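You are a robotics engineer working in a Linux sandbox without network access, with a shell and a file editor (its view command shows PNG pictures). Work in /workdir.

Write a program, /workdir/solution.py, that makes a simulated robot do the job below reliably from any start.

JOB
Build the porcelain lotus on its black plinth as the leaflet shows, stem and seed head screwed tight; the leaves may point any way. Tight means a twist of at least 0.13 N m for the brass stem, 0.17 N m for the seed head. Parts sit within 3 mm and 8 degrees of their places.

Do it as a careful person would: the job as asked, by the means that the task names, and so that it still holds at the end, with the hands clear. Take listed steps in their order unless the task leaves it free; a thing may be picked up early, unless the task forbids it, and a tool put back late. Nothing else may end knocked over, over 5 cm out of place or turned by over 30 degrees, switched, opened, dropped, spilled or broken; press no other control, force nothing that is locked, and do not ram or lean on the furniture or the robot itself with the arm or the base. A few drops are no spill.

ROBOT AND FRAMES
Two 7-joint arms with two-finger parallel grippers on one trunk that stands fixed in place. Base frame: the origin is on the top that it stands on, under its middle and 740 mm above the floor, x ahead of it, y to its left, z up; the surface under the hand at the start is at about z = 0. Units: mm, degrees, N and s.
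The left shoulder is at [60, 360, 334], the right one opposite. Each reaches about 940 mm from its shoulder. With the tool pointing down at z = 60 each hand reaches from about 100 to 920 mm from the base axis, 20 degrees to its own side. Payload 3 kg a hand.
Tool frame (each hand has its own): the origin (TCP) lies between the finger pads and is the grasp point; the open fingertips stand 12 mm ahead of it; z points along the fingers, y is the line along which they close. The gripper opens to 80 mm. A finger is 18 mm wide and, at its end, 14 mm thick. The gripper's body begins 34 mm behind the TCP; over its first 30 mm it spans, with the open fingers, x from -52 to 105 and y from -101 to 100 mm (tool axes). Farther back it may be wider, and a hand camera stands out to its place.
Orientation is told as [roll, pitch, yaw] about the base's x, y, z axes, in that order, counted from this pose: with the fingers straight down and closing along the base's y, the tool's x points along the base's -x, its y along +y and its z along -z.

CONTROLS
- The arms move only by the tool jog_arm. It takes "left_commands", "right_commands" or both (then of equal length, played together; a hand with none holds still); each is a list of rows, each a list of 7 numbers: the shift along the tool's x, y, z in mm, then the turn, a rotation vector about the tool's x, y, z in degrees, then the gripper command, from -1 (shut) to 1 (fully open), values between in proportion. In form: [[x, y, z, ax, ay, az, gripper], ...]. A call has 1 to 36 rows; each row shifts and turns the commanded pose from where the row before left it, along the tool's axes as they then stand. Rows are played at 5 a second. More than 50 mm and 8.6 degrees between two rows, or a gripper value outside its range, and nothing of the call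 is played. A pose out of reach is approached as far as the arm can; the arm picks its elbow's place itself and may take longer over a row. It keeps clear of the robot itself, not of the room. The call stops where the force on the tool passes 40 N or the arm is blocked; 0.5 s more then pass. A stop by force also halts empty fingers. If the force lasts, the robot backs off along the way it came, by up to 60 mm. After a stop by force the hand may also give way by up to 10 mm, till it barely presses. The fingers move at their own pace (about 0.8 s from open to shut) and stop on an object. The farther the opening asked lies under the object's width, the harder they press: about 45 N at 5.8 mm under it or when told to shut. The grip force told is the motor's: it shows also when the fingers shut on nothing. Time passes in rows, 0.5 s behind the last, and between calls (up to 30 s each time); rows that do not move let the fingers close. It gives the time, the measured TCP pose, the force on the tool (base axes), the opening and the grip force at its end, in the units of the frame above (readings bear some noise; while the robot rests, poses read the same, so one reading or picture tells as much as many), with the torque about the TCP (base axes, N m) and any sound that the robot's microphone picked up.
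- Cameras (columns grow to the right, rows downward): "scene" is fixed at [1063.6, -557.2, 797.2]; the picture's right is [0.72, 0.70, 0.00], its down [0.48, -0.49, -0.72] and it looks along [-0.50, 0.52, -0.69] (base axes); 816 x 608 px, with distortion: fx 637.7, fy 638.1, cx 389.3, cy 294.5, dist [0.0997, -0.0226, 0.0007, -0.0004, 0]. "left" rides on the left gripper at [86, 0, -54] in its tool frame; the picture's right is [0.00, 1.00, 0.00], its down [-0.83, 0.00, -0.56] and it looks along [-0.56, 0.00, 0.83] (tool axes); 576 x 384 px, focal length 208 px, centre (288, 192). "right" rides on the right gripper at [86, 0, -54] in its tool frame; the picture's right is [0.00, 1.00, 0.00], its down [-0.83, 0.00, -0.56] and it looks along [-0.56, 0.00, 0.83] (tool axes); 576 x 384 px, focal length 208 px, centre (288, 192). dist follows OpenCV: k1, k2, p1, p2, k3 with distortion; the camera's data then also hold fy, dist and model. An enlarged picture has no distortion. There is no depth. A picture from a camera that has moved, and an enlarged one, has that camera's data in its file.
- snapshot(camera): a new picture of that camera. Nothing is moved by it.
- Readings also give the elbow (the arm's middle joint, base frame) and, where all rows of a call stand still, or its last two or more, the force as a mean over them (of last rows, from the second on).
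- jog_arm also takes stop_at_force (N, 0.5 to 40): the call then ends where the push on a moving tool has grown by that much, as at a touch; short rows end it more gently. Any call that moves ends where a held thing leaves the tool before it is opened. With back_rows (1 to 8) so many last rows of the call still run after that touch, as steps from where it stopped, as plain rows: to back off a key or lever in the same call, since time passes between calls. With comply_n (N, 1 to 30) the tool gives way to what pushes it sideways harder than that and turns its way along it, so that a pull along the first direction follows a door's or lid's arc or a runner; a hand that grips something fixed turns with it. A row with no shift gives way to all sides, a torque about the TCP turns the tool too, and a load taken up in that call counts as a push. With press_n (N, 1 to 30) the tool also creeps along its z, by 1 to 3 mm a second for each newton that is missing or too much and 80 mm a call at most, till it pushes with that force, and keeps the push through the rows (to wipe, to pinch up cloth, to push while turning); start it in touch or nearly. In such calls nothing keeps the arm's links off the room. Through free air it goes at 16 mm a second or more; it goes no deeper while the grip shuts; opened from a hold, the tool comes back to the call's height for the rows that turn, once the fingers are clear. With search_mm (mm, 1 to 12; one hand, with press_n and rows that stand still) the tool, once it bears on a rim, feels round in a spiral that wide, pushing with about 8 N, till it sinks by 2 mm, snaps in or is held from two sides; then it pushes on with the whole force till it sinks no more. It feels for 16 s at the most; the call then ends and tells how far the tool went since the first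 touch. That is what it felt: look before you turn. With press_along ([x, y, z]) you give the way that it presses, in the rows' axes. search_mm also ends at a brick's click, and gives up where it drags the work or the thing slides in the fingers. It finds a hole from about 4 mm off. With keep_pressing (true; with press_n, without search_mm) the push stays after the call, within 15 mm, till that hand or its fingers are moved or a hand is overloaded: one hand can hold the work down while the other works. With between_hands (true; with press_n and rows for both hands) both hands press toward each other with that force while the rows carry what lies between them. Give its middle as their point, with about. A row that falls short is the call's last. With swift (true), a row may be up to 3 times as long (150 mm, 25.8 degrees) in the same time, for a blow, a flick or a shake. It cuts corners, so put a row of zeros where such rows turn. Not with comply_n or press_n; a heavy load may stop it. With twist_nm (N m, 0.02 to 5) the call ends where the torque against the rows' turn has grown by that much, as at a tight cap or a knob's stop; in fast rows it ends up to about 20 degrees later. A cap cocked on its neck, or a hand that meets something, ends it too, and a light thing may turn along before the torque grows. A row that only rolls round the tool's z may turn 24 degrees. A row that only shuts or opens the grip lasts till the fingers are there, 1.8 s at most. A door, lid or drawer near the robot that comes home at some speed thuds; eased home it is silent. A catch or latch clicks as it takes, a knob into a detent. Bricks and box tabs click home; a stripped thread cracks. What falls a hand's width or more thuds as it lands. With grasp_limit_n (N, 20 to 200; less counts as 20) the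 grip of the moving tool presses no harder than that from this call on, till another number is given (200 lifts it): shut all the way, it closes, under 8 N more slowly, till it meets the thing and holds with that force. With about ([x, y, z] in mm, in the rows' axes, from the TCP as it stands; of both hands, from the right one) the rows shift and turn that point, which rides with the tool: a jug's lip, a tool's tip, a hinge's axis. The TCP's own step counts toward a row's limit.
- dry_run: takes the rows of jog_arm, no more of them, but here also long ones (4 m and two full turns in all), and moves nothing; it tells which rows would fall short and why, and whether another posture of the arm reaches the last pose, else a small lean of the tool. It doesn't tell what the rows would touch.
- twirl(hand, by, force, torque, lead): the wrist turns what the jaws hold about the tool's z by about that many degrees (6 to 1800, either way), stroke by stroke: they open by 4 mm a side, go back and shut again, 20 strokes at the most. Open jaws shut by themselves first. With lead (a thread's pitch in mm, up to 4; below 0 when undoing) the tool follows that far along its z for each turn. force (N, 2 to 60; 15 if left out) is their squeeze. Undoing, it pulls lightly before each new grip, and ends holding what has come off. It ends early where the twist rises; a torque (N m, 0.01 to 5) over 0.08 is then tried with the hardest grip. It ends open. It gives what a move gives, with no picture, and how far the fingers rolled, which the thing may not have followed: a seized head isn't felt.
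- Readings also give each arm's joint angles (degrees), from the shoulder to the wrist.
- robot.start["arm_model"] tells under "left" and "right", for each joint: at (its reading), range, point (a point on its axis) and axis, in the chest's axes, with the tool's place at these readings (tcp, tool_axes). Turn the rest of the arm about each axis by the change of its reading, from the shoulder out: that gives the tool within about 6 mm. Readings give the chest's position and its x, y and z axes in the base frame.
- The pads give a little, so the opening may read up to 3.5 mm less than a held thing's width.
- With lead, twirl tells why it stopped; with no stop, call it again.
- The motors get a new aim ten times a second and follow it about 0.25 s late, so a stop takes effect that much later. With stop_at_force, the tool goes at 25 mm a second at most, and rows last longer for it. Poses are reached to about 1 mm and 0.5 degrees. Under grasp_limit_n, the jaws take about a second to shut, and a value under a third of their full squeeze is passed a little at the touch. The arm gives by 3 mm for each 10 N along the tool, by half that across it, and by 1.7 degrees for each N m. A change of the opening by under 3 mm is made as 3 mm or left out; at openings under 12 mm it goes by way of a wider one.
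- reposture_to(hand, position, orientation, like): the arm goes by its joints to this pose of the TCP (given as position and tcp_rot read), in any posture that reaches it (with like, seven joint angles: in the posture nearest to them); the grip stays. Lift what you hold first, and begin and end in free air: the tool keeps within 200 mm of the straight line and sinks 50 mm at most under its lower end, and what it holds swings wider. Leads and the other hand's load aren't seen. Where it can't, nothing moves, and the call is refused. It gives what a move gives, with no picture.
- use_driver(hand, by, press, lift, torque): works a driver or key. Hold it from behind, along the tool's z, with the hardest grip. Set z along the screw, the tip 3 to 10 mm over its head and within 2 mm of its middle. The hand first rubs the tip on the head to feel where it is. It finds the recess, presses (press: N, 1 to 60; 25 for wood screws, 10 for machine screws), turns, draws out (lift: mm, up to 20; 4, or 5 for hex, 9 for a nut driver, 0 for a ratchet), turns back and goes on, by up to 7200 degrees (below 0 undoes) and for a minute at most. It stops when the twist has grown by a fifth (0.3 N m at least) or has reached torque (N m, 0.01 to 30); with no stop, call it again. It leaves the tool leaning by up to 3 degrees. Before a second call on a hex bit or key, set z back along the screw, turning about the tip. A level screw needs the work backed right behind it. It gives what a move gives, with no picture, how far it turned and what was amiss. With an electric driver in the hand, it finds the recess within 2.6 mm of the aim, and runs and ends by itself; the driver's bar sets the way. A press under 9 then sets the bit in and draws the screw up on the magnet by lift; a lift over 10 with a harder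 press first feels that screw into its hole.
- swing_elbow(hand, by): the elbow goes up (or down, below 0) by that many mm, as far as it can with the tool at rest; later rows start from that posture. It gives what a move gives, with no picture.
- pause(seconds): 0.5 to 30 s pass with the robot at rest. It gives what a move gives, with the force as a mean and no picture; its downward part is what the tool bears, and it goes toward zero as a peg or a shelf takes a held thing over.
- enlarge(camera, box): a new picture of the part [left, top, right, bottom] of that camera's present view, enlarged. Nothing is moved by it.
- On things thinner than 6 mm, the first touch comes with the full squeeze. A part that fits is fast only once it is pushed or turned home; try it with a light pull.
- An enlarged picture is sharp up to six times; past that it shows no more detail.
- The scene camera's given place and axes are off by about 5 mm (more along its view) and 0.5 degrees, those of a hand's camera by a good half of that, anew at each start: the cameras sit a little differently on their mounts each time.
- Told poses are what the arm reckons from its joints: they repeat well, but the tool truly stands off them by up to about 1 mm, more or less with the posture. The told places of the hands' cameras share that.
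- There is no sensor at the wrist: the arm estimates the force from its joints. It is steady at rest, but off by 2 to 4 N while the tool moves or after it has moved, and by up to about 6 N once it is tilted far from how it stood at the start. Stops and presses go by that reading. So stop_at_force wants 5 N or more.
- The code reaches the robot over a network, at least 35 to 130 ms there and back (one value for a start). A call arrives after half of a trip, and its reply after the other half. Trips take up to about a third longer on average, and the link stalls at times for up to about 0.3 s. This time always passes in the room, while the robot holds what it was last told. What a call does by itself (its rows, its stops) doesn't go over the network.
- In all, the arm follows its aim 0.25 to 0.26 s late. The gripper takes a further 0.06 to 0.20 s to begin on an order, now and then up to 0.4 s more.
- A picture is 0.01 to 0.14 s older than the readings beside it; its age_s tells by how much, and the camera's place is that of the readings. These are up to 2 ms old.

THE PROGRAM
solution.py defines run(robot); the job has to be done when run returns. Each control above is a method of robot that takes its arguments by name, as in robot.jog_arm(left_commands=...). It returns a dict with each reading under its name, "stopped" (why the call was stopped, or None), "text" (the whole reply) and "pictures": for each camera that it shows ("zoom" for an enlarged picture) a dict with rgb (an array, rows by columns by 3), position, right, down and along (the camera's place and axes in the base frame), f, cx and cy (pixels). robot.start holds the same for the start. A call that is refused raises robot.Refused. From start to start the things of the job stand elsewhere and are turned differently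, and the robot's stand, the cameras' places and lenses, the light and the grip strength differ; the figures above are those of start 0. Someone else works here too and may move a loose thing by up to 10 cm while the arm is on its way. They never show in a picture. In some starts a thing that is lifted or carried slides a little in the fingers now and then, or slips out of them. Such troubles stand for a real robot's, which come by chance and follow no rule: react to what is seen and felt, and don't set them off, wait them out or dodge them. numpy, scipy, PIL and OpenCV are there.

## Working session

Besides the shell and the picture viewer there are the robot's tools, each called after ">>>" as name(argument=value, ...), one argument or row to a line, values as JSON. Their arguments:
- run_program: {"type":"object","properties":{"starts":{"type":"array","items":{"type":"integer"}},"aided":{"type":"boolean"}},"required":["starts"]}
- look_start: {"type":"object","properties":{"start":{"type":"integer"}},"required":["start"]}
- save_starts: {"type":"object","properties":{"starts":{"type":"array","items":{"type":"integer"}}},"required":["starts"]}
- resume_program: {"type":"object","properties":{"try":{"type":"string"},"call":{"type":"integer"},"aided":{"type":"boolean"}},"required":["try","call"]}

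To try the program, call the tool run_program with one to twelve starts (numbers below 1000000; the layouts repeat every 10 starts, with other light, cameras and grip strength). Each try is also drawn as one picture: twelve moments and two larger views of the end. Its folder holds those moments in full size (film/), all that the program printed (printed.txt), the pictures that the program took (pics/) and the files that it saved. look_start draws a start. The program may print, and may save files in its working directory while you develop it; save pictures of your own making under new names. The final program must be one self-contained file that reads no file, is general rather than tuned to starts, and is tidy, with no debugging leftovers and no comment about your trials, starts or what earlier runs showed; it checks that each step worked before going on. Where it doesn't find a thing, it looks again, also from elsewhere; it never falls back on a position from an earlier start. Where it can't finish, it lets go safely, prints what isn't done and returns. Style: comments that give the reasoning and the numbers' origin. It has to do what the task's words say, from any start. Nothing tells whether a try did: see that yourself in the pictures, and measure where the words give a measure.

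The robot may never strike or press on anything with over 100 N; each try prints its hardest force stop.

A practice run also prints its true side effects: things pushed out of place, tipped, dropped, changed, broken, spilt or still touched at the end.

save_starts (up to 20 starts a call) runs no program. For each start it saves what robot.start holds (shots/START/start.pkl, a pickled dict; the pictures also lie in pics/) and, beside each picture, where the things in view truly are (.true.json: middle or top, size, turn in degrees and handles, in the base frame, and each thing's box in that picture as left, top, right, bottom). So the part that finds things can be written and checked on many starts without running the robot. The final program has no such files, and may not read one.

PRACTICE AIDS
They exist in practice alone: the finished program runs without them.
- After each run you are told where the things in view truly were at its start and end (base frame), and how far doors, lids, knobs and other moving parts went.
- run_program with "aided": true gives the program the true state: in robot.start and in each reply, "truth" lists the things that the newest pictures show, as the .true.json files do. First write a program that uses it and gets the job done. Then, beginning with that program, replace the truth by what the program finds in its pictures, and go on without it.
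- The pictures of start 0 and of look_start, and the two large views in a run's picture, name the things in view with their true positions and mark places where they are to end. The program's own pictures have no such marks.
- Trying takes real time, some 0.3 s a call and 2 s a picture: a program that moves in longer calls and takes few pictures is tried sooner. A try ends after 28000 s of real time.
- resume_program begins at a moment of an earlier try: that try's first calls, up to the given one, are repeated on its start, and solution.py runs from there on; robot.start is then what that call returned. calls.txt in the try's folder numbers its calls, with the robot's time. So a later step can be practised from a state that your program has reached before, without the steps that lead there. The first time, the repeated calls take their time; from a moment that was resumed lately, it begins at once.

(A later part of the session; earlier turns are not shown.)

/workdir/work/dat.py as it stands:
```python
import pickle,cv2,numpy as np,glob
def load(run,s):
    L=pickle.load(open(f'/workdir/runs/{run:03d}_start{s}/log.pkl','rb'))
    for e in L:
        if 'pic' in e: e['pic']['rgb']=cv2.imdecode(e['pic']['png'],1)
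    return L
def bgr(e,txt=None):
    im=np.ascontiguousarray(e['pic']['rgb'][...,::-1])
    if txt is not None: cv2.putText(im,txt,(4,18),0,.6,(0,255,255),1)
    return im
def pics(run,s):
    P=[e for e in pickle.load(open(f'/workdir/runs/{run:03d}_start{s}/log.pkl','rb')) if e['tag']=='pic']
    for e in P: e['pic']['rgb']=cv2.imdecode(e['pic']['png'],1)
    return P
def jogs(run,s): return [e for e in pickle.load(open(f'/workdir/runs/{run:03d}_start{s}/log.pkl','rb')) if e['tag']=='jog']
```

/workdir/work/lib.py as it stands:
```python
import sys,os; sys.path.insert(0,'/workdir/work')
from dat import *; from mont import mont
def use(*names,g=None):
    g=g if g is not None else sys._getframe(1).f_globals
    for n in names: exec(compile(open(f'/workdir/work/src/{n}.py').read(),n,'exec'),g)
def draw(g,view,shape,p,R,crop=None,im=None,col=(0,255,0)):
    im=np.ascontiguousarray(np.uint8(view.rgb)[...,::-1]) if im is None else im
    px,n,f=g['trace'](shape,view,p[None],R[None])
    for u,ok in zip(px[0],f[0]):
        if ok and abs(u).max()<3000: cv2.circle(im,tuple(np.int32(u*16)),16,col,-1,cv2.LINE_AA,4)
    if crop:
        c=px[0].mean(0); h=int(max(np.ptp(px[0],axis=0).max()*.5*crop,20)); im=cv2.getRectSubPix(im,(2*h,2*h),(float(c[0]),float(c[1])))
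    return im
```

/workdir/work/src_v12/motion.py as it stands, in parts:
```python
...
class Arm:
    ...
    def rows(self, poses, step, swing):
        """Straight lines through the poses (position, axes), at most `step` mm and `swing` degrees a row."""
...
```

```bash
cd /workdir/work; cat > st_w2.py <<'E'
from lib import *
np.set_printoptions(suppress=True,precision=1,linewidth=200)
for run,s,t1 in [(35,7506,150),(33,147,100),(33,141,80)]:
    print('---',s)
    for j in jogs(run,s):
        if 47<j['clock']<t1 and j['ctx'] in('hold_plinth','stroke','roll','swivel','tighten_foot','screw'):
            r=j['r']; rows=np.array(j['rows'])
            print('%.1f'%j['clock'],j['ctx'][:6].ljust(6),j['hand'][0],'g%.0f'%((rows[-1,6]+1)*40),'L',np.array(r['left_position']),np.array(r['left_force']),'R',np.array(r['right_position']),np.array(r['right_force']),r['right_width'],'j3 %.0f j7 %.0f'%(r['right_joint angles'][2],r['right_joint angles'][6]))
E
python3 st_w2.py | awk 'NR<200' | cut -c1-150 | sed -E 's/ +/ /g' > w2.txt; awk '/--- 147/{exit} {print}' w2.txt | sed -n '1,24p;36,70p'; grep -A22 -e '--- 147' w2.txt;  grep -A12 -e '--- 141' w2.txt
```

```text
--- 7506
48.9 hold_p l g68 L [471.3 69.2 42.6] [ 2.2 -1.4 2.1] R [472.2 40.4 254.7] [ 0.2 1.4 -0.2] 16.0 j3 18 j7 69
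50.6 hold_p l g68 L [473. 68.3 42.6] [ 1. -0.9 21.5] R [472.1 40.4 254.8] [ 0.3 1.4 -0.2] 16.0 j3 18 j7 69
57.3 screw r g38 L [473. 68.4 42.6] [ 1. -1. 20.7] R [470. 40. 263.9] [ 0.4 1.3 -0.4] 38.0 j3 38 j7 -170
60.8 screw r g38 L [473. 68.4 42.6] [ 0.9 -0.8 21.5] R [469.9 40.8 190.6] [2.1 0.5 0.3] 38.0 j3 36 j7 -165
62.1 stroke r g38 L [473. 68.4 42.6] [ 0.9 -0.9 21.3] R [468.9 39.1 189.4] [2.3 0.6 0.1] 38.0 j3 36 j7 -165
62.8 stroke r g38 L [473. 68.4 42.6] [ 0.8 -0.9 21.8] R [469.2 38.8 189.8] [ 2.4 0.5 -1.1] 38.0 j3 36 j7 -166
63.5 stroke r g38 L [473. 68.4 42.6] [ 0.9 -1. 21.6] R [468.5 37.6 190. ] [ 3. 0.7 -1.4] 38.0 j3 36 j7 -166
64.7 stroke r g0 L [473.1 68.3 42.6] [ 1. -0.7 22.1] R [468.1 37.9 189.8] [ 2.4 1.4 -2.1] 7.9 j3 36 j7 -166
67.5 roll r g0 L [473.1 68.4 42.8] [ 1.2 -0.8 23.2] R [473.3 35.2 189.3] [ 8.1 -2.7 -1.5] 7.9 j3 6 j7 62
69.0 stroke r g22 L [473. 68.4 42.5] [ 1.1 -0.8 22. ] R [473.3 35.1 189.2] [ 0.6 0.1 -1.5] 22.0 j3 6 j7 62
71.8 roll r g22 L [473. 68.4 42.5] [ 1. -0.8 22.4] R [468.7 37.8 188.5] [-0.4 -0.2 -2.1] 22.0 j3 39 j7 -165
73.0 stroke r g22 L [473. 68.4 42.5] [ 1. -0.7 22.2] R [470.4 34.4 188.8] [ 0.5 1.1 -1.5] 22.0 j3 39 j7 -165
73.7 stroke r g22 L [473. 68.4 42.5] [ 1.1 -0.7 22. ] R [470.3 34.4 189. ] [ 0.4 0.9 -1.3] 22.0 j3 38 j7 -165
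74.5 stroke r g22 L [473. 68.4 42.5] [ 1. -0.7 22.1] R [471.6 33.8 189. ] [ 0.3 0.9 -1.1] 22.0 j3 38 j7 -165
75.4 stroke r g0 L [473. 68.4 42.5] [ 1. -0.7 22.2] R [470.9 34.7 189. ] [-1.5 3. -0.6] 7.9 j3 39 j7 -165
78.2 roll r g0 L [473. 68.4 42.5] [ 1. -0.6 22.3] R [473.7 34.1 188.3] [ 7.2 4.6 -1. ] 7.9 j3 8 j7 62
79.6 stroke r g22 L [473. 68.4 42.5] [ 1. -0.8 22.1] R [473.7 34.1 188.4] [ 1. 0.9 -1.2] 22.0 j3 8 j7 62
82.3 roll r g22 L [473. 68.4 42.5] [ 1. -0.6 22. ] R [471.1 34.3 188. ] [-0.2 0.1 -1.8] 22.0 j3 40 j7 -164
83.6 stroke r g22 L [473. 68.4 42.5] [ 1.1 -0.6 22.2] R [471.5 33.2 187.7] [-0.1 -0.4 -2. ] 22.0 j3 40 j7 -164
84.3 stroke r g22 L [473. 68.4 42.5] [ 1. -0.6 22.2] R [471.5 33.2 187.6] [-0.1 -0.3 -2.1] 22.0 j3 40 j7 -164
85.0 stroke r g22 L [473. 68.4 42.5] [ 1.1 -0.6 22.1] R [471. 31.9 188.9] [ 0.2 -0.6 -1.7] 22.0 j3 40 j7 -164
86.2 stroke r g0 L [473. 68.4 42.5] [ 1. -0.7 22. ] R [470.2 32.5 189.1] [-1. 1.3 -2. ] 7.9 j3 41 j7 -164
88.9 roll r g0 L [473.1 68.4 42.8] [ 1.1 -0.4 22.7] R [474.9 29.4 188.6] [ 7.6 -4.1 -1. ] 7.9 j3 9 j7 63
108.7 roll r g0 L [473.1 68.4 42.7] [ 1. -0.4 22.7] R [476.1 25.6 185.9] [ 7.2 2.7 -1.5] 7.9 j3 12 j7 63
110.0 stroke r g22 L [473. 68.4 42.5] [ 1.4 -0.6 22. ] R [476.2 25.6 185.9] [-0.7 1.6 -1.4] 22.0 j3 12 j7 63
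112.8 roll r g22 L [473. 68.4 42.5] [ 1.4 -0.7 22.1] R [472.9 26.1 185.2] [-0.1 0. -0.5] 22.0 j3 45 j7 -164
114.0 stroke r g22 L [473. 68.4 42.5] [ 1.4 -0.7 22.2] R [474.2 25.4 185.2] [-0.2 0.3 -0.5] 22.0 j3 45 j7 -163
114.7 stroke r g22 L [473. 68.5 42.5] [ 1.3 -0.5 21.8] R [473.9 24.3 185.9] [ 0.4 0.6 -0.4] 22.0 j3 45 j7 -164
115.9 stroke r g0 L [473. 68.4 42.5] [ 1.3 -0.7 22.1] R [473.4 24.6 186. ] [ 0.1 3.7 -0.6] 7.9 j3 45 j7 -164
118.7 roll r g0 L [473. 68.4 42.5] [ 1.4 -0.7 22. ] R [475.2 23.6 185.4] [5.2 0. 1.4] 7.9 j3 12 j7 62
119.9 stroke r g22 L [473. 68.4 42.5] [ 1.5 -0.7 21.9] R [473.9 24. 184.8] [ 1.2 1.4 -0.1] 22.0 j3 12 j7 63
122.6 roll r g22 L [473. 68.4 42.5] [ 1.3 -0.6 21.9] R [473.5 23.8 185.2] [ 1.5 0.2 -0.7] 22.0 j3 45 j7 -164
124.2 screw r g22 L [473. 68.4 42.5] [ 1.4 -0.8 21.8] R [473.6 23.9 254.4] [ 0.9 0.9 -2.2] 22.0 j3 50 j7 -169
132.0 tighte r g36 L [473.1 68.4 42.5] [ 1.3 -0.6 21.8] R [498.9 -94.1 254.8] [ 0.1 2. -1.2] 36.0 j3 16 j7 43
134.3 tighte r g36 L [473.1 69.3 42.5] [ 1.6 -0.3 22.1] R [484.6 -28.3 45.9] [-0.9 1.5 -0.3] 36.0 j3 21 j7 21
136.6 tighte r g36 L [473.2 69.2 42.5] [ 1.5 -0.4 22.1] R [476.6 12.1 46.5] [ 1. -1. 1.] 36.0 j3 23 j7 21
137.3 tighte r g36 L [473.2 69.1 42.5] [ 1.5 -0.4 22.1] R [476.7 12.6 46.2] [-0.6 -8. 4.3] 36.0 j3 23 j7 21
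138.1 tighte r g36 L [473.2 69.1 42.5] [ 1.5 -0.3 21.8] R [476.5 13. 46.3] [ 2.3 -12. 5.1] 36.0 j3 23 j7 21
138.8 tighte r g36 L [473.2 69.2 42.5] [ 1.6 -0.5 21.7] R [471.9 21.8 45.1] [-0.7 -3.1 -0.2] 36.0 j3 24 j7 21
139.8 tighte r g0 L [473.2 69.2 42.5] [ 1.6 -0.5 22. ] R [472.7 22. 45. ] [ 1.1 -0.2 0.4] 22.9 j3 24 j7 21
141.1 swivel r g0 L [473.2 69.1 42.5] [ 1.6 -0.4 22. ] R [469.6 23.7 45.1] [-6.7 0.4 -1.6] 23.2 j3 28 j7 4
142.5 tighte r g36 L [473.2 69.2 42.5] [ 1.6 -0.4 22.1] R [469.6 23.7 45.3] [ 0.4 0.7 -1.8] 36.2 j3 28 j7 4
143.7 tighte r g36 L [473.2 69.2 42.5] [ 1.6 -0.4 22. ] R [478.5 14.6 46.4] [-0.7 1.3 -1.6] 36.2 j3 24 j7 21
144.5 tighte r g36 L [473.2 69.2 42.5] [ 1.6 -0.3 22. ] R [475.9 15.7 45.6] [-0.3 1.1 -0.8] 36.2 j3 24 j7 20
145.2 tighte r g36 L [473.2 69.2 42.5] [ 1.7 -0.4 22.2] R [474.8 15.8 45.9] [-0.5 0.9 -0.7] 36.2 j3 24 j7 21
146.3 tighte r g0 L [473.2 69.2 42.5] [ 1.6 -0.5 22.1] R [474.7 15.8 46. ] [-0.3 1.6 -0.5] 0.0 j3 24 j7 21
--- 147
47.2 hold_p l g68 L [472. 18. 48.2] [-1.6 2.4 -1.3] R [470.8 -9.9 254.4] [ 0.8 -1.3 -0.5] 16.0 j3 19 j7 64
49.8 hold_p l g68 L [472.2 18.3 41.5] [-1.4 1.5 -0.3] R [470.7 -9.6 254.4] [ 0.7 -1.4 -0.4] 16.0 j3 19 j7 64
51.5 hold_p l g68 L [474.6 16.7 41.2] [-2.3 1. 21.4] R [470.7 -9.6 254.6] [ 0.8 -1.3 -0.5] 16.0 j3 19 j7 64
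58.3 screw r g38 L [474.6 16.7 41.2] [-2.2 1. 21.4] R [470.7 -10.1 263.4] [-0.8 -2. -0.6] 38.0 j3 27 j7 -179
61.8 screw r g38 L [474.6 16.7 41.2] [-2.2 0.9 21.5] R [471.4 -10. 190.2] [-0.5 -2. 1.1] 38.0 j3 26 j7 -174
63.0 stroke r g38 L [474.6 16.7 41.2] [-2.2 1.1 21.4] R [469.5 -10.1 189.2] [ 0.5 -1.1 -0.1] 38.0 j3 26 j7 -174
63.8 stroke r g38 L [474.6 16.7 41.2] [-2.1 1. 21.6] R [470.4 -11. 190.3] [-0.4 -1.2 -0.1] 38.0 j3 26 j7 -175
64.6 stroke r g38 L [474.6 16.7 41.2] [-2.1 1.1 21.4] R [469.3 -9.9 190.2] [ 0.9 -1.7 0.7] 38.0 j3 26 j7 -174
66.3 stroke r g0 L [474.6 16.7 41.2] [-2.2 1.1 21.2] R [469.7 -10.8 189.7] [ 1.3 -2.6 0.4] 7.9 j3 26 j7 -174
69.1 roll r g0 L [474.6 16.7 41.1] [-2.2 1.1 21.5] R [470.2 -11.8 188.7] [ 1.4 -8. -0.2] 7.9 j3 5 j7 59
70.9 stroke r g22 L [474.6 16.7 41.2] [-2.2 1. 21.3] R [470. -12.7 188.9] [ 1.7 -1.2 0. ] 21.9 j3 5 j7 59
73.7 roll r g22 L [474.6 16.7 41.2] [-2.2 1.2 21.6] R [469.3 -9.9 188.6] [-0.5 -2.6 0.3] 21.9 j3 30 j7 -173
75.0 stroke r g22 L [474.6 16.7 41.2] [-2.2 1. 21.3] R [469.3 -13. 188.8] [ 0.7 -1.3 -0.6] 21.9 j3 30 j7 -174
76.3 stroke r g0 L [474.6 16.7 41.2] [-2.2 1.1 21. ] R [469.1 -13.1 188.9] [ 0.5 -1.8 -0.5] 8.0 j3 30 j7 -174
79.1 roll r g0 L [474.6 16.7 41.2] [-2.1 1.2 21.7] R [469.3 -13.7 188.1] [-0.4 -2.6 0.9] 8.0 j3 8 j7 59
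80.0 stroke r g22 L [474.6 16.6 41.1] [-2.1 0.6 20.5] R [468.6 -13.1 188.1] [ 0.2 -2.6 -0.1] 22.0 j3 8 j7 58
82.8 roll r g22 L [474.6 16.7 41.2] [-2.1 1. 21.5] R [468.9 -13.4 188.1] [-0.8 -0.8 -0.2] 22.0 j3 28 j7 -175
84.1 stroke r g22 L [474.6 16.7 41.2] [-2.1 1. 21.5] R [468.9 -14.6 186.9] [-0.6 -1.4 0.2] 22.0 j3 28 j7 -174
84.8 stroke r g22 L [474.6 16.7 41.2] [-2.2 1.1 21.4] R [468.3 -14.2 188.6] [-0.4 -1.1 0.9] 22.0 j3 28 j7 -174
86.2 stroke r g0 L [474.6 16.7 41.1] [-2. 1. 21.5] R [468.2 -14.5 188.7] [ 0.6 -4.2 1.4] 8.0 j3 28 j7 -174
89.0 roll r g0 L [474.6 16.7 41.2] [-2.1 1.1 21.7] R [468.7 -15.2 187.9] [ 1.9 -4.9 -1.8] 8.0 j3 7 j7 59
90.1 stroke r g22 L [474.6 16.7 41.2] [-2.1 1.3 22.4] R [468.8 -13.6 188. ] [ 0.3 -1.8 -1.3] 22.0 j3 8 j7 58
--- 141
49.6 hold_p l g68 L [469.2 19.2 47.2] [-2.3 0.8 -3.6] R [471.6 -9.8 254.8] [ 0.1 -0.1 0. ] 16.1 j3 17 j7 64
51.6 hold_p l g68 L [469.6 18.7 43.4] [-1.8 -0.3 -2.3] R [471.6 -9.8 254.8] [0.2 0. 0. ] 16.1 j3 17 j7 64
53.4 hold_p l g68 L [471.8 17.5 43.2] [-2.6 0.1 22.1] R [471.5 -9.8 255. ] [ 0.2 0. -0.1] 16.1 j3 17 j7 64
60.2 screw r g38 L [471.8 17.5 43.2] [-2.6 0.1 22. ] R [471.8 -9.5 264.4] [ 0.9 0. -0.1] 38.0 j3 25 j7 -178
63.8 screw r g38 L [471.8 17.5 43.2] [-2.6 0.1 22.1] R [469.5 -10.1 190. ] [ 0.9 -0.2 1.2] 38.0 j3 24 j7 -175
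65.1 stroke r g38 L [471.8 17.5 43.2] [-2.7 0.1 22.3] R [470.1 -11.2 189.2] [ 1. -0.1 0.8] 38.0 j3 24 j7 -175
65.9 stroke r g38 L [471.8 17.6 43.2] [-2.7 0.1 22.1] R [469.3 -10. 189.4] [ 1.3 -0.7 0.2] 38.0 j3 24 j7 -174
66.7 stroke r g38 L [471.8 17.5 43.2] [-2.7 0.2 22.2] R [470. -10.9 189.7] [ 1. -0.5 -0.1] 38.0 j3 24 j7 -175
67.9 stroke r g0 L [471.8 17.5 43.2] [-2.6 0.1 22.3] R [469.7 -10.7 189.9] [-0.1 0.2 -0.7] 7.8 j3 25 j7 -175
70.7 roll r g0 L [471.8 17.5 43.2] [-2.7 0.1 22.3] R [470.9 -10.4 189.3] [ 1.8 4.3 -0.1] 7.8 j3 4 j7 58
71.7 stroke r g22 L [471.8 17.5 43.2] [-2.6 0.1 22.3] R [469.9 -11.1 189.5] [-0.1 0.1 -0.3] 21.9 j3 4 j7 58
74.5 roll r g22 L [471.8 17.6 43.2] [-2.6 0. 22.1] R [469.1 -10.8 189.4] [ 1.9 -0.9 -0.7] 21.9 j3 25 j7 -176
```

```bash
cd /workdir/work; wc -l src/*.py; cat src/job.py
```

```text
    97 src/data1.py
   102 src/dev.py
   196 src/hand.py
   599 src/job.py
   128 src/motion.py
   476 src/parts.py
   162 src/vision.py
   216 src/x_both.py
    48 src/x_deep.py
    18 src/x_dry.py
    35 src/x_lay.py
    54 src/x_sab.py
   114 src/x_shuf.py
    42 src/x_torque.py
    19 src/x_turn.py
  2306 total


# ---------------------------------------------------------------- the job

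@dataclass
class Grip:
    height: float           # of the TCP over the part's underside; the fingertips stay off its petals or stalk
    pitches: tuple          # of the hand against the part's axis, best first
    width: float            # what the jaws read on it
    opening: float          # for the approach
    force: float = 200      # no limit


PUSH = 22       # N on the plinth, which then bears more twist than the pads can give
FIRM = 32       # N; the pads then slip on the stem's foot or the seed head at about twice the twist asked for
# At a pitch of 40 degrees the stem passes the palm, so low parts can be brought near their seats.
GRIPS = {STEM: Grip(155, (0, 40), 8, 30), BEAD: Grip(17.5, (40, 25, 0), 17, 32),
         LARGE_LEAF: Grip(17.5, (40, 25, 0), 17, 32), SMALL_LEAF: Grip(17.5, (40, 25, 0), 17, 32),
         SEPALS: Grip(17.5, (0, 20, 40), 17, 26), WIDEST: Grip(20, (0, 14, -22), 17, 25),
         WIDE: Grip(20.5, (0, 14, -22), 17, 25), NARROW: Grip(22.5, (0, 14, -22), 17, 24),
         SMALLEST: Grip(26, (0, 20, 45), 57, 70, 20),       # too tight for fingers inside: by two opposite tips
         SEED_HEAD: Grip(24, (0, 40, -22), 26, 40, FIRM)}

ORDER = (STEM, BEAD, LARGE_LEAF, BEAD, SMALL_LEAF, BEAD, SEPALS, WIDEST, WIDE, NARROW, SMALLEST, SEED_HEAD)
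PETAL_YAWS = {SEPALS: 90, WIDEST: 0, WIDE: 22.5, NARROW: 90, SMALLEST: 0}      # the leaflet's view from above
DRAG = {SEPALS: 1, WIDEST: 2, WIDE: 3, NARROW: 4, SMALLEST: 5}      # degrees that the seed head takes them along
TURNS, LEAD = {STEM: 4, SEED_HEAD: 6}, 1.25        # from resting on the thread to its stop; M8
FIRST_TURN = 45     # degrees that make a thread catch, so that the part can be let go
TIP_TOP = PLINTH_TOP + STEM_LENGTH
SHOULDER = TIP_TOP - 13.5       # where the thread ends and the full rod begins
PECKS = [0.75 * np.sqrt(k) * heading(137.5 * k) for k in range(20)]     # a sunflower's spiral, 1.3 mm apart


class Lotus:
    """The work in progress: where the plinth stands and what is on it."""

    def __init__(self, robot):
        self.hands = [Hand(robot, 'right'), Hand(robot, 'left')]
        self.plinth, self.stack = None, []      # the stack lists the parts that sit
        self.mishaps = Setback, robot.Refused

    def other(self, hand):
        return self.hands[hand is self.hands[0]]

    @property
    def level(self):
        """The height at which the next part belongs."""
        return PLINTH_TOP + sum(part.kind.height for part in self.stack)

    def wanted_yaw(self, kind):
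        """The leaves point ahead, which leaves both sides free for a hand to hold the plinth."""
        return 0 if kind in LEAVES else wrap(self.plinth.yaw, 90) + PETAL_YAWS[kind] + DRAG[kind]

    def in_flower(self, points):
        """How many of these points come within 12 mm of the stem or of a part on it."""
        near, z = np.zeros(points.shape[:-1], bool), points[..., 2]
        for part in self.stack:
            kind, base = part.kind, part.place[2]
            radius = kind.size if kind in LEAVES else kind.reach
            middle = self.plinth.place + (kind.reach - radius) * heading(part.yaw)
            within = np.hypot(points[..., 0] - middle[0], points[..., 1] - middle[1]) < radius + 12
            near |= within & (z > base - 12) & (z < base + kind.top + 12)
        return near.sum()

    # ------------------------------------------------ finding

    def fit_plinth(self, view, near):
        """Updates the plinth's pose from a view from the side, where the flower hides little of it."""
        places = near * [1, 1, 0] + grid(steps(33, 3), steps(33, 3), [0])[:, None]
        guesses = [best_pose(PLINTH.shape[::2], [view], places, spins(90, 4), 2.5)]
        if self.plinth:
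            guesses.append((self.plinth.place, self.plinth.axes))
        fits = [Part(PLINTH, *refine(PLINTH.shape, [view], *guess, FLAT, UP, (4, 3, 2, 1.5, 1, 1))) for guess in guesses]
        plinth = max(fits, key=lambda fit: fit.score([view]))
        if plinth.score([view]) > 0.42:     # with one side right it scores 0.35, with two hidden 0.45
            self.plinth = plinth
        return self.plinth is plinth

    def find_plinth(self, hand, survey):
        return any(self.fit_plinth(hand.zoom(spot, 110), spot[0]) for _, spot in survey.spots(PLINTH)[:2])

    def surveys(self, lookout):
        """What both hands see from this lookout."""
        for hand in self.hands:
            hand.to_lookout()
        surveys = {}
        for hand in self.hands:
            hand.to_lookout(lookout)
            surveys[hand] = hand.survey()
        return surveys

    def find(self, kind):
        """Such a part, the hand on its side, and that hand's survey."""
        for lookout in LOOKOUTS:
            surveys = self.surveys(lookout)
            if lookout is LOOKOUTS[0] or self.plinth is None:
                any(self.find_plinth(*pair) for pair in surveys.items())
            if self.plinth is None:
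                continue
            spots = [(merit, spot, hand) for hand in self.hands for merit, spot in surveys[hand].spots(kind)
                     if (spot.mean(0) - self.plinth.place)[1] * hand.side > -20
                     and not self.on_flower(spot[0], surveys[hand].view.eye)]
            if kind in PETAL_YAWS:          # having slipped out, it may lie on the flower
                across = self.plinth.at(self.level + 22) + [[0, -45, 0], [0, 45, 0]]
                spots.append((0, across, self.hands[LOOKOUTS.index(lookout) % 2]))
            for _, spot, hand in sorted(spots, key=lambda found: -found[0]):
                self.other(hand).to_lookout()
                views = hand.stereo(spot, kind.reach + 22 - 0.5 * kind.size * (kind in LEAVES) + 16 * (kind is STEM))
                score, part = recognise(kind, views, spot, surveys[hand].table)
                if score > SURE and (np.hypot(*(part.place - self.plinth.place)[:2]) > 12 or part.place[2] > self.level):
                    surveys[hand].note_edges(views, part)
                    return hand, part, surveys[hand]
        raise Setback(f'no {kind.name} is to be seen')

    def on_flower(self, spot, eye):
        """Whether the line of sight to this spot passes the parts that are on the stem."""
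        sight = np.linspace(spot, eye, 60)
        sight = sight[sight[:, 2] < self.level]
        return len(self.stack) > 1 and np.hypot(*(sight - self.plinth.place)[:, :2].T).min() < 30

    # ------------------------------------------------ picking up

    def grasps(self, part):
        """TCP poses that hold the part so that it can go on the stem, each with a cost."""
        grip, kind = GRIPS[part.kind], part.kind
        facing = np.degrees(np.arctan2(*-part.axes[1::-1, 2]))      # the yaw at which its top is toward the camera
        if kind is SEED_HEAD and part.tilt > 135:       # only to set it aside
            return [(0, part.at(10.5), attitude(yaw, 45)) for yaw in range(0, 360, 10)]
        if kind in (BEAD, SEED_HEAD) and part.tilt > 60:
            # The seed head is taken aslant, so that the hand clears the petals once it is upright. Along
            # a board's edge or close to the robot, only a grip that serves to set it aside may be left.
            ways = [(0, 0, 0), (0, 180, 0)] if kind is BEAD else [(0, 0, 68 - part.tilt), (0, 180, 40)]
            ways += [(250 + pitch, way, pitch) for way, pitch in [(0, 45), (180, 45), *product((90, 270), (0, 25, 45))]]
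            along = {0: 22 if kind is SEED_HEAD else kind.top / 2, 90: kind.top / 2}
            return [(cost, part.at(along[way % 180]) + max(4.5, pitch / 6) * UP, attitude(facing + way, pitch))
                    for cost, way, pitch in ways]       # raised, so that the fingertips stay off the table
        if kind is STEM and part.tilt > 60:
            R = righting(-heading(facing), part.axes[:, 2]) @ attitude(facing)
            return [(abs(length - 95), part.at(length) - 4 * R[:, 2], R) for length in (95, 80, 110)]
        yaws = (part.yaw + steps(30, 10) if kind in LEAVES else           # the blade lies under the hand
                part.yaw + np.arange(30, 360, 60) if kind is SMALLEST else np.arange(0, 360, 10))
        return [(100 * rank + 0.6 * abs(yaw - part.yaw) * (kind in LEAVES),
                 part.at(grip.height + 0.1 * abs(pitch) * (kind in PETAL_YAWS)),
                 righting(UP, part.axes[:, 2]) @ attitude(yaw, pitch))
                for rank, pitch in enumerate(grip.pitches) for yaw in yaws]

    def choose_grasp(self, hand, part, survey, avoid):
        """The grasp in reach whose way in and out is the clearest, with the wrist well inside its
        range. Near the flower that way may have to pass outward of it. The costs are weighed so
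        that 100 is worth going to the next best pitch; `avoid` lists the grasps that have failed."""
        points, choices = hand_points(GRIPS[part.kind].opening), []
        radial = (part.at(part.kind.height) - self.plinth.place) * [1, 1, 0]
        distance = np.linalg.norm(radial)
        outs = [0 * UP] + [way * radial / distance for way in (55, 110) if self.stack and 12 < distance < 190]
        for (cost, p, R), out in product(self.grasps(part), outs):
            back, lifts = -60 * R[:, 2], out + np.outer([14, 70, 130], UP)
            body = p + np.array([0 * UP, back / 3, back, back + out, *lifts])[:, None] + points @ R.T
            yaw, lean = hand.split(R)
            bearing = np.degrees(np.arctan2(*(p - hand.shoulder)[1::-1]))
            wrists = hand.wrists(np.vstack([p, np.linspace(p + back + out, aloft(p + back + out), 5)]), R)
            spans = np.linalg.norm(wrists - hand.shoulder, axis=1)
            cost += 100 * max(abs(yaw - bearing + 45 * hand.side) - 140, 0)            # joint 7: 164 either way
            cost += 100 * max(spans.max() - 680, 0) + 3 * max(235 - spans.min(), 0)    # stretched at 720, folded at 212
            cost += 20 * max(150 - np.linalg.norm(wrists - self.plinth.at(190), axis=1).min(), 0) * bool(self.stack)
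            cost += 30 * max(105 - survey.from_leaflet(wrists).min(), 0)               # the forearm's end is that bulky
            cost += 3 * survey.crowding(body[:5], part).sum() + 0.2 * abs(yaw - 0.8 * lean[1] * hand.side)
            cost += 50 * self.in_flower(body) + 200 * self.in_flower(part.points + lifts[:, None]) + np.linalg.norm(out)
            cost += 300 * sum(abs(wrap(yaw - tried)) < 25 and np.linalg.norm(p - where) < 30 for where, tried in avoid)
            choices.append((cost, p, R, out))
        for _, p, R, out in sorted(choices, key=lambda choice: choice[0])[:60]:
            before = p - 60 * R[:, 2]
            if hand.reaches((aloft(before + out), R), (before + out, R), (p, R), (aloft(p + out), R)):
                return p, R, out
        raise Setback(f'the {part.kind.name} is out of reach')

    def line_up(self, hand, part, survey, avoid):
        """Brings the open hand before the part and looks again: someone may have moved it meanwhile."""
        hand.opening, tried = GRIPS[part.kind].opening, list(avoid)
        for _ in range(3):
            hand.rise()
            p, R, out = self.choose_grasp(hand, part, survey, tried)
            avoid.append((p, hand.split(R)[0]))
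            hand.come_down(p - 60 * R[:, 2], R, out)
            view = hand.zoom(part.points, 10)
            seen = from_near_by(view, part)
            if seen.score([view]) < SURE:
                break
            if seen.axes[:, 2] @ part.axes[:, 2] < 0 and part.kind is BEAD:
                seen = seen.reversed()
            if seen.axes[:, 2] @ part.axes[:, 2] > np.cos(np.radians(6)):
                turned = righting(part.axes[:, 2], seen.axes[:, 2])
                return seen, seen.place + turned @ (p - part.place), turned @ R
            part = seen
        raise Setback(f'the {part.kind.name} is no longer where it was')

    def pick_up(self, hand, part, survey, avoid):
        """The last 35 mm are felt for, and the opening tells whether the jaws have the part."""
        kind, grip = part.kind, GRIPS[part.kind]
        seen, p, R = self.line_up(hand, part, survey, avoid)
        hand.move((p - 35 * R[:, 2], R))
        if not (hand.go((p - 3 * R[:, 2], R), stop_at_force=10) and hand.settle(p, R)):
            if kind is not STEM or seen.tilt < 60 or np.linalg.norm(hand.p - p) > BOARD + 4:
                hand.go((p - 60 * R[:, 2], R), step=20)
                raise Setback(f'something is in the way to the {kind.name}')
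            seen.place = seen.place + (hand.p - p) @ R[:, 2] * R[:, 2]      # the fingertips have met what the rod lies on

        hand.grip(0, grasp_limit_n=grip.force)
        if kind in BOWLS:       # nearly shut, the fingers reach deeper into it and get more of the hub
            hand.grip(hand.width + 3.5)
            hand.go((hand.p + (grip.height - 17) * R[:, 2], R), stop_at_force=6)
            hand.grip(0)
        if abs(hand.width - grip.width) > 4:
            hand.let_go()
            raise Setback(f'the jaws did not close on the {kind.name}')
        if kind is BEAD and seen.axes[:, 2] @ R[:, 0] < -0.5:
            seen = seen.reversed()
        hand.held, hand.source = seen.seen_from(hand.p, hand.R), (hand.p, hand.R, hand.outward)
        hand.held.place[1] -= hand.held.at(-hand.held.place @ hand.held.axes[:, 2])[1]      # the jaws centre it
        hand.move((hand.p + 14 * UP, hand.R), step=10)
        hand.rise()
        if abs(hand.held.axes[1, 2]) > 0.7 or abs(hand.pitch_needed) > 100:
            avoid.clear()       # it will lie differently
            self.set_aside(hand, seen, survey)
            raise Setback(f'the {kind.name} lay awkwardly')

    def put_back(self, hand):
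        """Sets the held part down where it came from; the stem, whose peg is hard to meet, on the plinth."""
        p, R, out = hand.source
        if hand.held.kind is STEM:
            R = self.threading_axes(hand)
            p = self.plinth.at(PLINTH_TOP - 5) + [0, 33 * hand.side, 0] - R @ hand.held.place
        hand.rise()
        hand.come_down(p + (14 if out.any() else 35) * UP, R, out)
        for _ in range(3):
            if hand.go((p, R), stop_at_force=7) or 'blocked' not in hand.reply['stopped']:
                break
        hand.let_go()

    def set_aside(self, hand, part, survey):
        """Lays a part down in the open, where it can be gripped as it has to go on. The hand
        cannot turn it right over, so what was upside down is laid on its side."""
        places = grid(np.arange(460, 581, 20), hand.side * np.arange(240, 381, 20), [BOARD + 3])
< truncated lines 260-332 >
...   def peck(self, hand, p, R, ledge, spread):
        """Lowers the held part, whose underside is at z = 0 for the TCP place p, past this ledge. Where
        it catches there, it is lifted and tried again in a spiral. Gives the p at which it went by."""
        lowest, above = self.lowest_base(hand), ledge + 4
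        for offset in PECKS:
            tried = p + spread * offset
            hand.settle(tried + above * UP, R)
            arrived = hand.go((tried + (lowest - 3 * (hand.held.kind in TURNS)) * UP, R), stop_at_force=7)
            base = hand.p[2] - p[2]
            if arrived or base < max((ledge + lowest) / 2, ledge - 7):
                return tried
            above = base + 3
            hand.move((hand.p + 3 * UP, R))
            if hand.held.kind is STEM:      # each touch swings it a little between the pads
                p, R = self.aim(hand)

    def thread(self, hand):
        """Brings the held part down over the stud or the stem. These take it only from about 1 mm
        off, and the stem's shoulder from half that."""
        kind = hand.held.kind
        top = TIP_TOP if self.stack else STUD_TOP
        for _ in range(3):
            self.approach(hand, top)
            if kind is STEM:
                self.feel_foot(hand)
            p, R = self.aim(hand)
            passed = self.peck(hand, p, R, top, 1)
            if passed is not None and kind not in TURNS and hand.p[2] - p[2] > SHOULDER - 2.5:
                passed = self.peck(hand, passed, R, SHOULDER, 0.45)
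            if passed is not None:
                return
            hand.move((hand.p * [1, 1, 0] + (p[2] + top + 12) * UP, R), step=10)
        raise Setback(f'the {kind.name} does not go on')

    def put_on(self, hand, part, survey, avoid):
        """A loose part slides the rest of its way down the stem; a threaded one is turned till it holds."""
        kind = part.kind
        self.pick_up(hand, part, survey, avoid)
        self.thread(hand)
        if kind in TURNS:
            self.plinth.place = hand.held.moved(hand.p, hand.R).place * [1, 1, 0]
            hand.swivel(self.plinth.place, FIRST_TURN, FIRST_TURN * LEAD / 360)
        hand.let_go()

    def push_down(self, hand, leaf):
        """The blade's weight may wedge a leaf on the stem. The fingers straddle the stem and push on
        the hub, with the hand laid so flat that the camera stays beside the stem."""
        R, out, hand.opening = attitude(90 * hand.side, 72), heading(90 * hand.side), 30.0
        hand.come_down(self.plinth.at(leaf.place[2] + leaf.kind.top + 22) + 5 * out, R, 70 * out)
        hand.grip(13)
        hand.go((self.plinth.at(self.level + leaf.kind.top + 14) + 5 * out, R), stop_at_force=7)
        hand.move((hand.p + 6 * UP, R))
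        hand.rise()

    def side_view(self, hand, wanted):
        """A view of the plinth and the stem, in which heights show against the plinth."""
        R = turn([1, 0, 0], -30 * hand.side) @ attitude(0, 20)
        hand.opening = 80.0
        hand.move((self.plinth.place + [-20, 230 * hand.side, 370] - R @ hand.lens_place, R))
        return hand.zoom(np.vstack([self.plinth.points, wanted.points, self.plinth.at(TIP_TOP + 25)]), 12)

    def on_stem(self, hand, kind):
        """The pose of such a part on the stem, at its level or above, if this hand sees it there."""
        self.other(hand).to_lookout()
        view = self.side_view(hand, Part(kind, self.plinth.at(self.level), np.eye(3)))
        if not self.fit_plinth(view, self.plinth.place):
            any(self.find_plinth(*pair) for pair in self.surveys(LOOKOUTS[0]).items())
            raise Setback('the plinth is no longer where it was')
        heights = np.arange(self.level - 6, self.level + 14 if kind in TURNS else TIP_TOP, 1.5)
        places = self.plinth.place + grid(steps(1, 1), [0], heights)[:, None]
        sag = turn([0, 1, 0], 4.5 * (kind in LEAVES))       # as far as the bore's play lets a blade droop
        pose = best_pose(kind.shape[::2], [view], places, spins(kind.period, 4) @ sag, 1.2)
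        pose = refine(kind.shape, [view], *pose, np.eye(3)[::2], UP if kind.period else ())
        if kind in PETAL_YAWS:          # the rings above lean with the leaves
            pose = refine(kind.shape, [view], *pose, np.eye(3)[::2], np.eye(3))
        if Part(kind, *pose).score([view]) > SURE:
            return Part(kind, *pose)

    def inspect(self, first, kind):
        """What one hand does not see on the stem, the other may."""
        for hand in (first, self.other(first)):
            try:
                part = self.on_stem(hand, kind)
                if part:
                    return part
            except self.mishaps as mishap:
                print(mishap)

    def turn_ring(self, hand, ring, degrees):
        """Turns a seated ring clockwise. The smallest is taken by two tips. The stem keeps the hand
        from the others' hubs, so the fingers go down on both sides of one petal and take it along.
        Of a bowl's petal they take only the last 6 mm, which stand clear of the rings around it."""
        kind, grip = ring.kind, GRIPS[ring.kind]
        if kind is SMALLEST:
            hand.opening = grip.opening
            hand.come_down(ring.at(grip.height + 25), attitude(wrap(ring.yaw + 90, kind.period)))
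            hand.move((ring.at(grip.height), hand.R), stop_at_force=8)
            hand.grip(0, grasp_limit_n=grip.force)
            hand.roll(degrees)
            hand.let_go()
            return
        yaw, play = wrap(ring.yaw - degrees / 2, kind.period) + degrees / 2, np.sign(degrees) * 80 / kind.reach     # 1.4 mm
        R = attitude(yaw, 22 * (kind in (SEPALS, WIDEST)))      # so low down, the camera has to lean away from the stem
        hand.opening, beyond = (27.0, -4) if kind is SEPALS else (17.0, 2)
        tip = ring.at(kind.top) + (kind.reach + beyond) * heading(yaw)
        hand.come_down(tip + 12 * UP, R)
        hand.go((tip - 3 * UP, R), step=1.4, stop_at_force=6)       # the rings lean, so the petal is felt for
        hand.move((hand.p + UP, R))
        hand.swivel(ring.place, degrees + play)
        hand.swivel(ring.place, -play)
        hand.rise()

    def true_up(self, hand):
        """Sees to it that the rings are turned as in the leaflet, which shows best from above.
        A ring takes along those that lie on it, so the lowest wrong one comes first."""
        kinds = [part.kind for part in self.stack if part.kind in RINGS] or [SEPALS]
        for _ in range(3 + 2 * len(kinds)):
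            hand.opening = 80.0
            hand.move(hand.camera_at(self.plinth.at(TRAVEL + 125), 34))
            view = hand.zoom(self.plinth.at(self.level), kinds[0].reach + 10)
            errors = [(ring, wrap(ring.yaw - self.wanted_yaw(ring.kind), ring.kind.period))
                      for ring in rings_from_above(view, kinds, self.plinth.at(self.level))]
            wrong = [(ring, error) for ring, error in errors if abs(error) > 4]
            if not wrong:
                return
            self.turn_ring(hand, *wrong[0])
        print(f'The {wrong[0][0].kind.name} may be left turned wrongly')

    # ------------------------------------------------ screwing

    def hold_plinth(self, hand):
        """The plinth is loose and would turn along. Both fingertips press on it, far apart, with the
        hand lying low under the other one: near the middle, or as near as the petals let the camera."""
        hand.opening, known = 68.0, self.plinth.place
        hand.move((self.plinth.at(210) + 150 * heading(90 * hand.side), attitude(90 * hand.side, 69)))
        if not self.fit_plinth(hand.zoom(self.plinth.points, 25), known):
            raise Setback('the plinth is no longer where it was')
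        if np.linalg.norm(self.plinth.place - known) < 9:       # within what this view can tell
            self.plinth.place = known
        yaw, near = 80 * hand.side + wrap(self.plinth.yaw - 80 * hand.side, 90), 55 if self.stack else 28
        way_in = (150, 170), (95, 80), (near, 49)       # distance from the stem and height: under the petals
        hand.move(*[(self.plinth.at(z) + r * heading(yaw), attitude(yaw, 69)) for r, z in way_in])
        hand.outward = 58 * heading(yaw) + 90 * UP      # back the same way, clear of the leaves
        hand.go((hand.p - 14 * UP, hand.R), step=1.4, stop_at_force=8)
        self.keep_pressing(hand, hand.reply)

    def keep_pressing(self, hand, reply):
        """Takes up the push on the plinth unless this reply shows it: an overload ends it."""
        for _ in range(4):
            if reply[hand.name + '_force'][2] > 0.7 * PUSH:
                return
            hand.play([[0] * 6] * 6, press_n=PUSH, press_along=[float(v) for v in -UP @ hand.R], keep_pressing=True)
            reply = hand.reply
        raise Setback('the plinth cannot be held')

    def stroke(self, hand, part, degrees, sink):
        """Grips the part from above, turns it, and looks where it then stands."""
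        grip, R = GRIPS[part.kind], attitude(135 - 85 * hand.side)      # 270 degrees from joint 7's other end
        hand.settle(part.at(grip.height), R)
        self.keep_pressing(self.other(hand), hand.reply)
        hand.grip(0, grasp_limit_n=FIRM)
        if abs(hand.width - grip.width) > 4:
            raise Setback(f'the jaws did not close on the {part.kind.name}')
        hand.roll(degrees, sink)
        hand.grip(grip.width + 14)
        hand.roll(-degrees)
        return hand.look_at(Part(part.kind, part.at(-sink), part.axes))

    def screw(self, hand, kind, height):
        """Screws the part down by this height, and then tight."""
        helper, grip, R = self.other(hand), GRIPS[kind], attitude(135 - 85 * hand.side)
        self.hold_plinth(helper)
        part = Part(kind, self.plinth.at(self.level + height), np.eye(3))
        hand.opening = grip.width + 30
        hand.move((aloft(part.place) + 10 * UP, R))
        hand.move((part.at(grip.height), R), stop_at_force=10)
        part = hand.look_at(part)
        degrees = 360 * height / LEAD + 25      # the pads lose a little on each stroke
        count = int(np.ceil(degrees / 270))
        for _ in range(count):
            part = self.stroke(hand, part, degrees / count, height / count)
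        if kind is STEM:
            hand.rise()
            self.tighten_foot(hand, part.place * [1, 1, 0], helper.split(helper.R)[0] + 180 * hand.side + 12)
        else:
            self.tighten_head(hand, part)
            hand.rise()
        self.release_plinth(helper)

    def release_plinth(self, hand):
        hand.move((hand.p + 12 * UP, hand.R))
        hand.let_go()

    def tighten_foot(self, hand, post, yaw):
        """The pads slip on the 8 mm rod at about the twist asked for; on the 24 mm foot they give more."""
        R = attitude(yaw, 68)
        p, back = post + (PLINTH_TOP + 16) * UP + 6.5 * heading(yaw), 45 * heading(yaw)
        hand.opening = 36.0
        hand.move((aloft(p + 2.7 * back), R), (p + back + 40 * UP, R), (p + back, R))
        hand.move((p + back / 20, R), stop_at_force=12)
        for _ in range(3):
            hand.settle(p, R)
            self.keep_pressing(self.other(hand), hand.reply)
            hand.grip(0, grasp_limit_n=FIRM)
            if abs(hand.width - 24) > 4:
                raise Setback("the jaws did not close on the stem's foot")
            hand.swivel(post, 24)
            hand.grip(36)
        hand.move((p, R), (p + back, R), (p + back + 40 * UP, R), (aloft(p + 2.7 * back), R))

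    def tighten_head(self, hand, head):
        """The wrist's torque is too rough a gauge. The head is tight, and the stem with it, once the
        seeds hardly follow while the pads slip round it. A stroke is shorter than the 51 degrees from
        seed to seed, so that they tell the turn, and so that the slipping does not drag the plinth."""
        for _ in range(30):
            before, head = head, self.stroke(hand, head, 40, 0)
            if wrap(before.yaw - head.yaw - 20, SEED_HEAD.period) + 20 < 8:
                return
        raise Setback('the seed head does not come tight')

    # ------------------------------------------------ the whole

    def add(self, kind):
        """Puts the next part on. After each attempt, what is seen on the stem decides how to go on."""
        hand, part, avoid = self.hands[0], None, []
        for _ in range(8):
            done = kind not in TURNS
            try:
                if part is None:
                    hand, loose, survey = self.find(kind)
                    if kind in RINGS and loose.place[2] < self.level - 40:
                        self.true_up(hand)      # only now, as a ring that slips out may turn the one below
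                    self.put_on(hand, loose, survey, avoid)
                elif kind not in TURNS and part.place[2] > SHOULDER - 8:        # it has caught on the thread
                    self.put_on(hand, part, self.surveys(LOOKOUTS[0])[hand], avoid)
                elif kind in LEAVES:
                    self.push_down(hand, part)
                elif kind not in TURNS:     # nothing on the smooth rod can hold it up, so the other hand looks
                    hand = self.other(hand)
                if kind in TURNS:
                    height = part.place[2] - self.level + 0.5 if part else (TURNS[kind] - FIRST_TURN / 360) * LEAD
                    if kind is SEED_HEAD and height > 3:        # the rings are still loose
                        self.true_up(hand)
                    self.screw(hand, kind, max(height, 0))
                    done = True
            except self.mishaps as mishap:
                print(mishap)
                self.clear_hands()
            if self.plinth is None:
                break
            part = self.inspect(hand, kind)
            if done and part and abs(part.place[2] - self.level) < (2.5 if kind in TURNS else 4):
                self.stack.append(part)
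                return
        raise Setback(f'the {kind.name} could not be brought to its place')

    def clear_hands(self):
        """Puts down what is held and takes both hands out of the way, whatever happens meanwhile."""
        for hand in 3 * self.hands:
            try:
                if hand.held:
                    self.put_back(hand)
                elif hand.reply[hand.name + '_force'][2] > 0.5 * PUSH:
                    self.release_plinth(hand)
                if hand.p[2] < TRAVEL - 5:
                    hand.let_go()
                hand.to_lookout()
            except self.mishaps as mishap:
                print(mishap)

    def build(self):
        for hand in self.hands:
            hand.calibrate()
        for kind in ORDER:
            self.add(kind)


def run(robot):
    lotus = Lotus(robot)
    try:
        lotus.build()
    except lotus.mishaps as reason:
        print('Stopped:', reason)
        print('Not done:', ', '.join(kind.name for kind in ORDER[len(lotus.stack):]))
    lotus.clear_hands()
```

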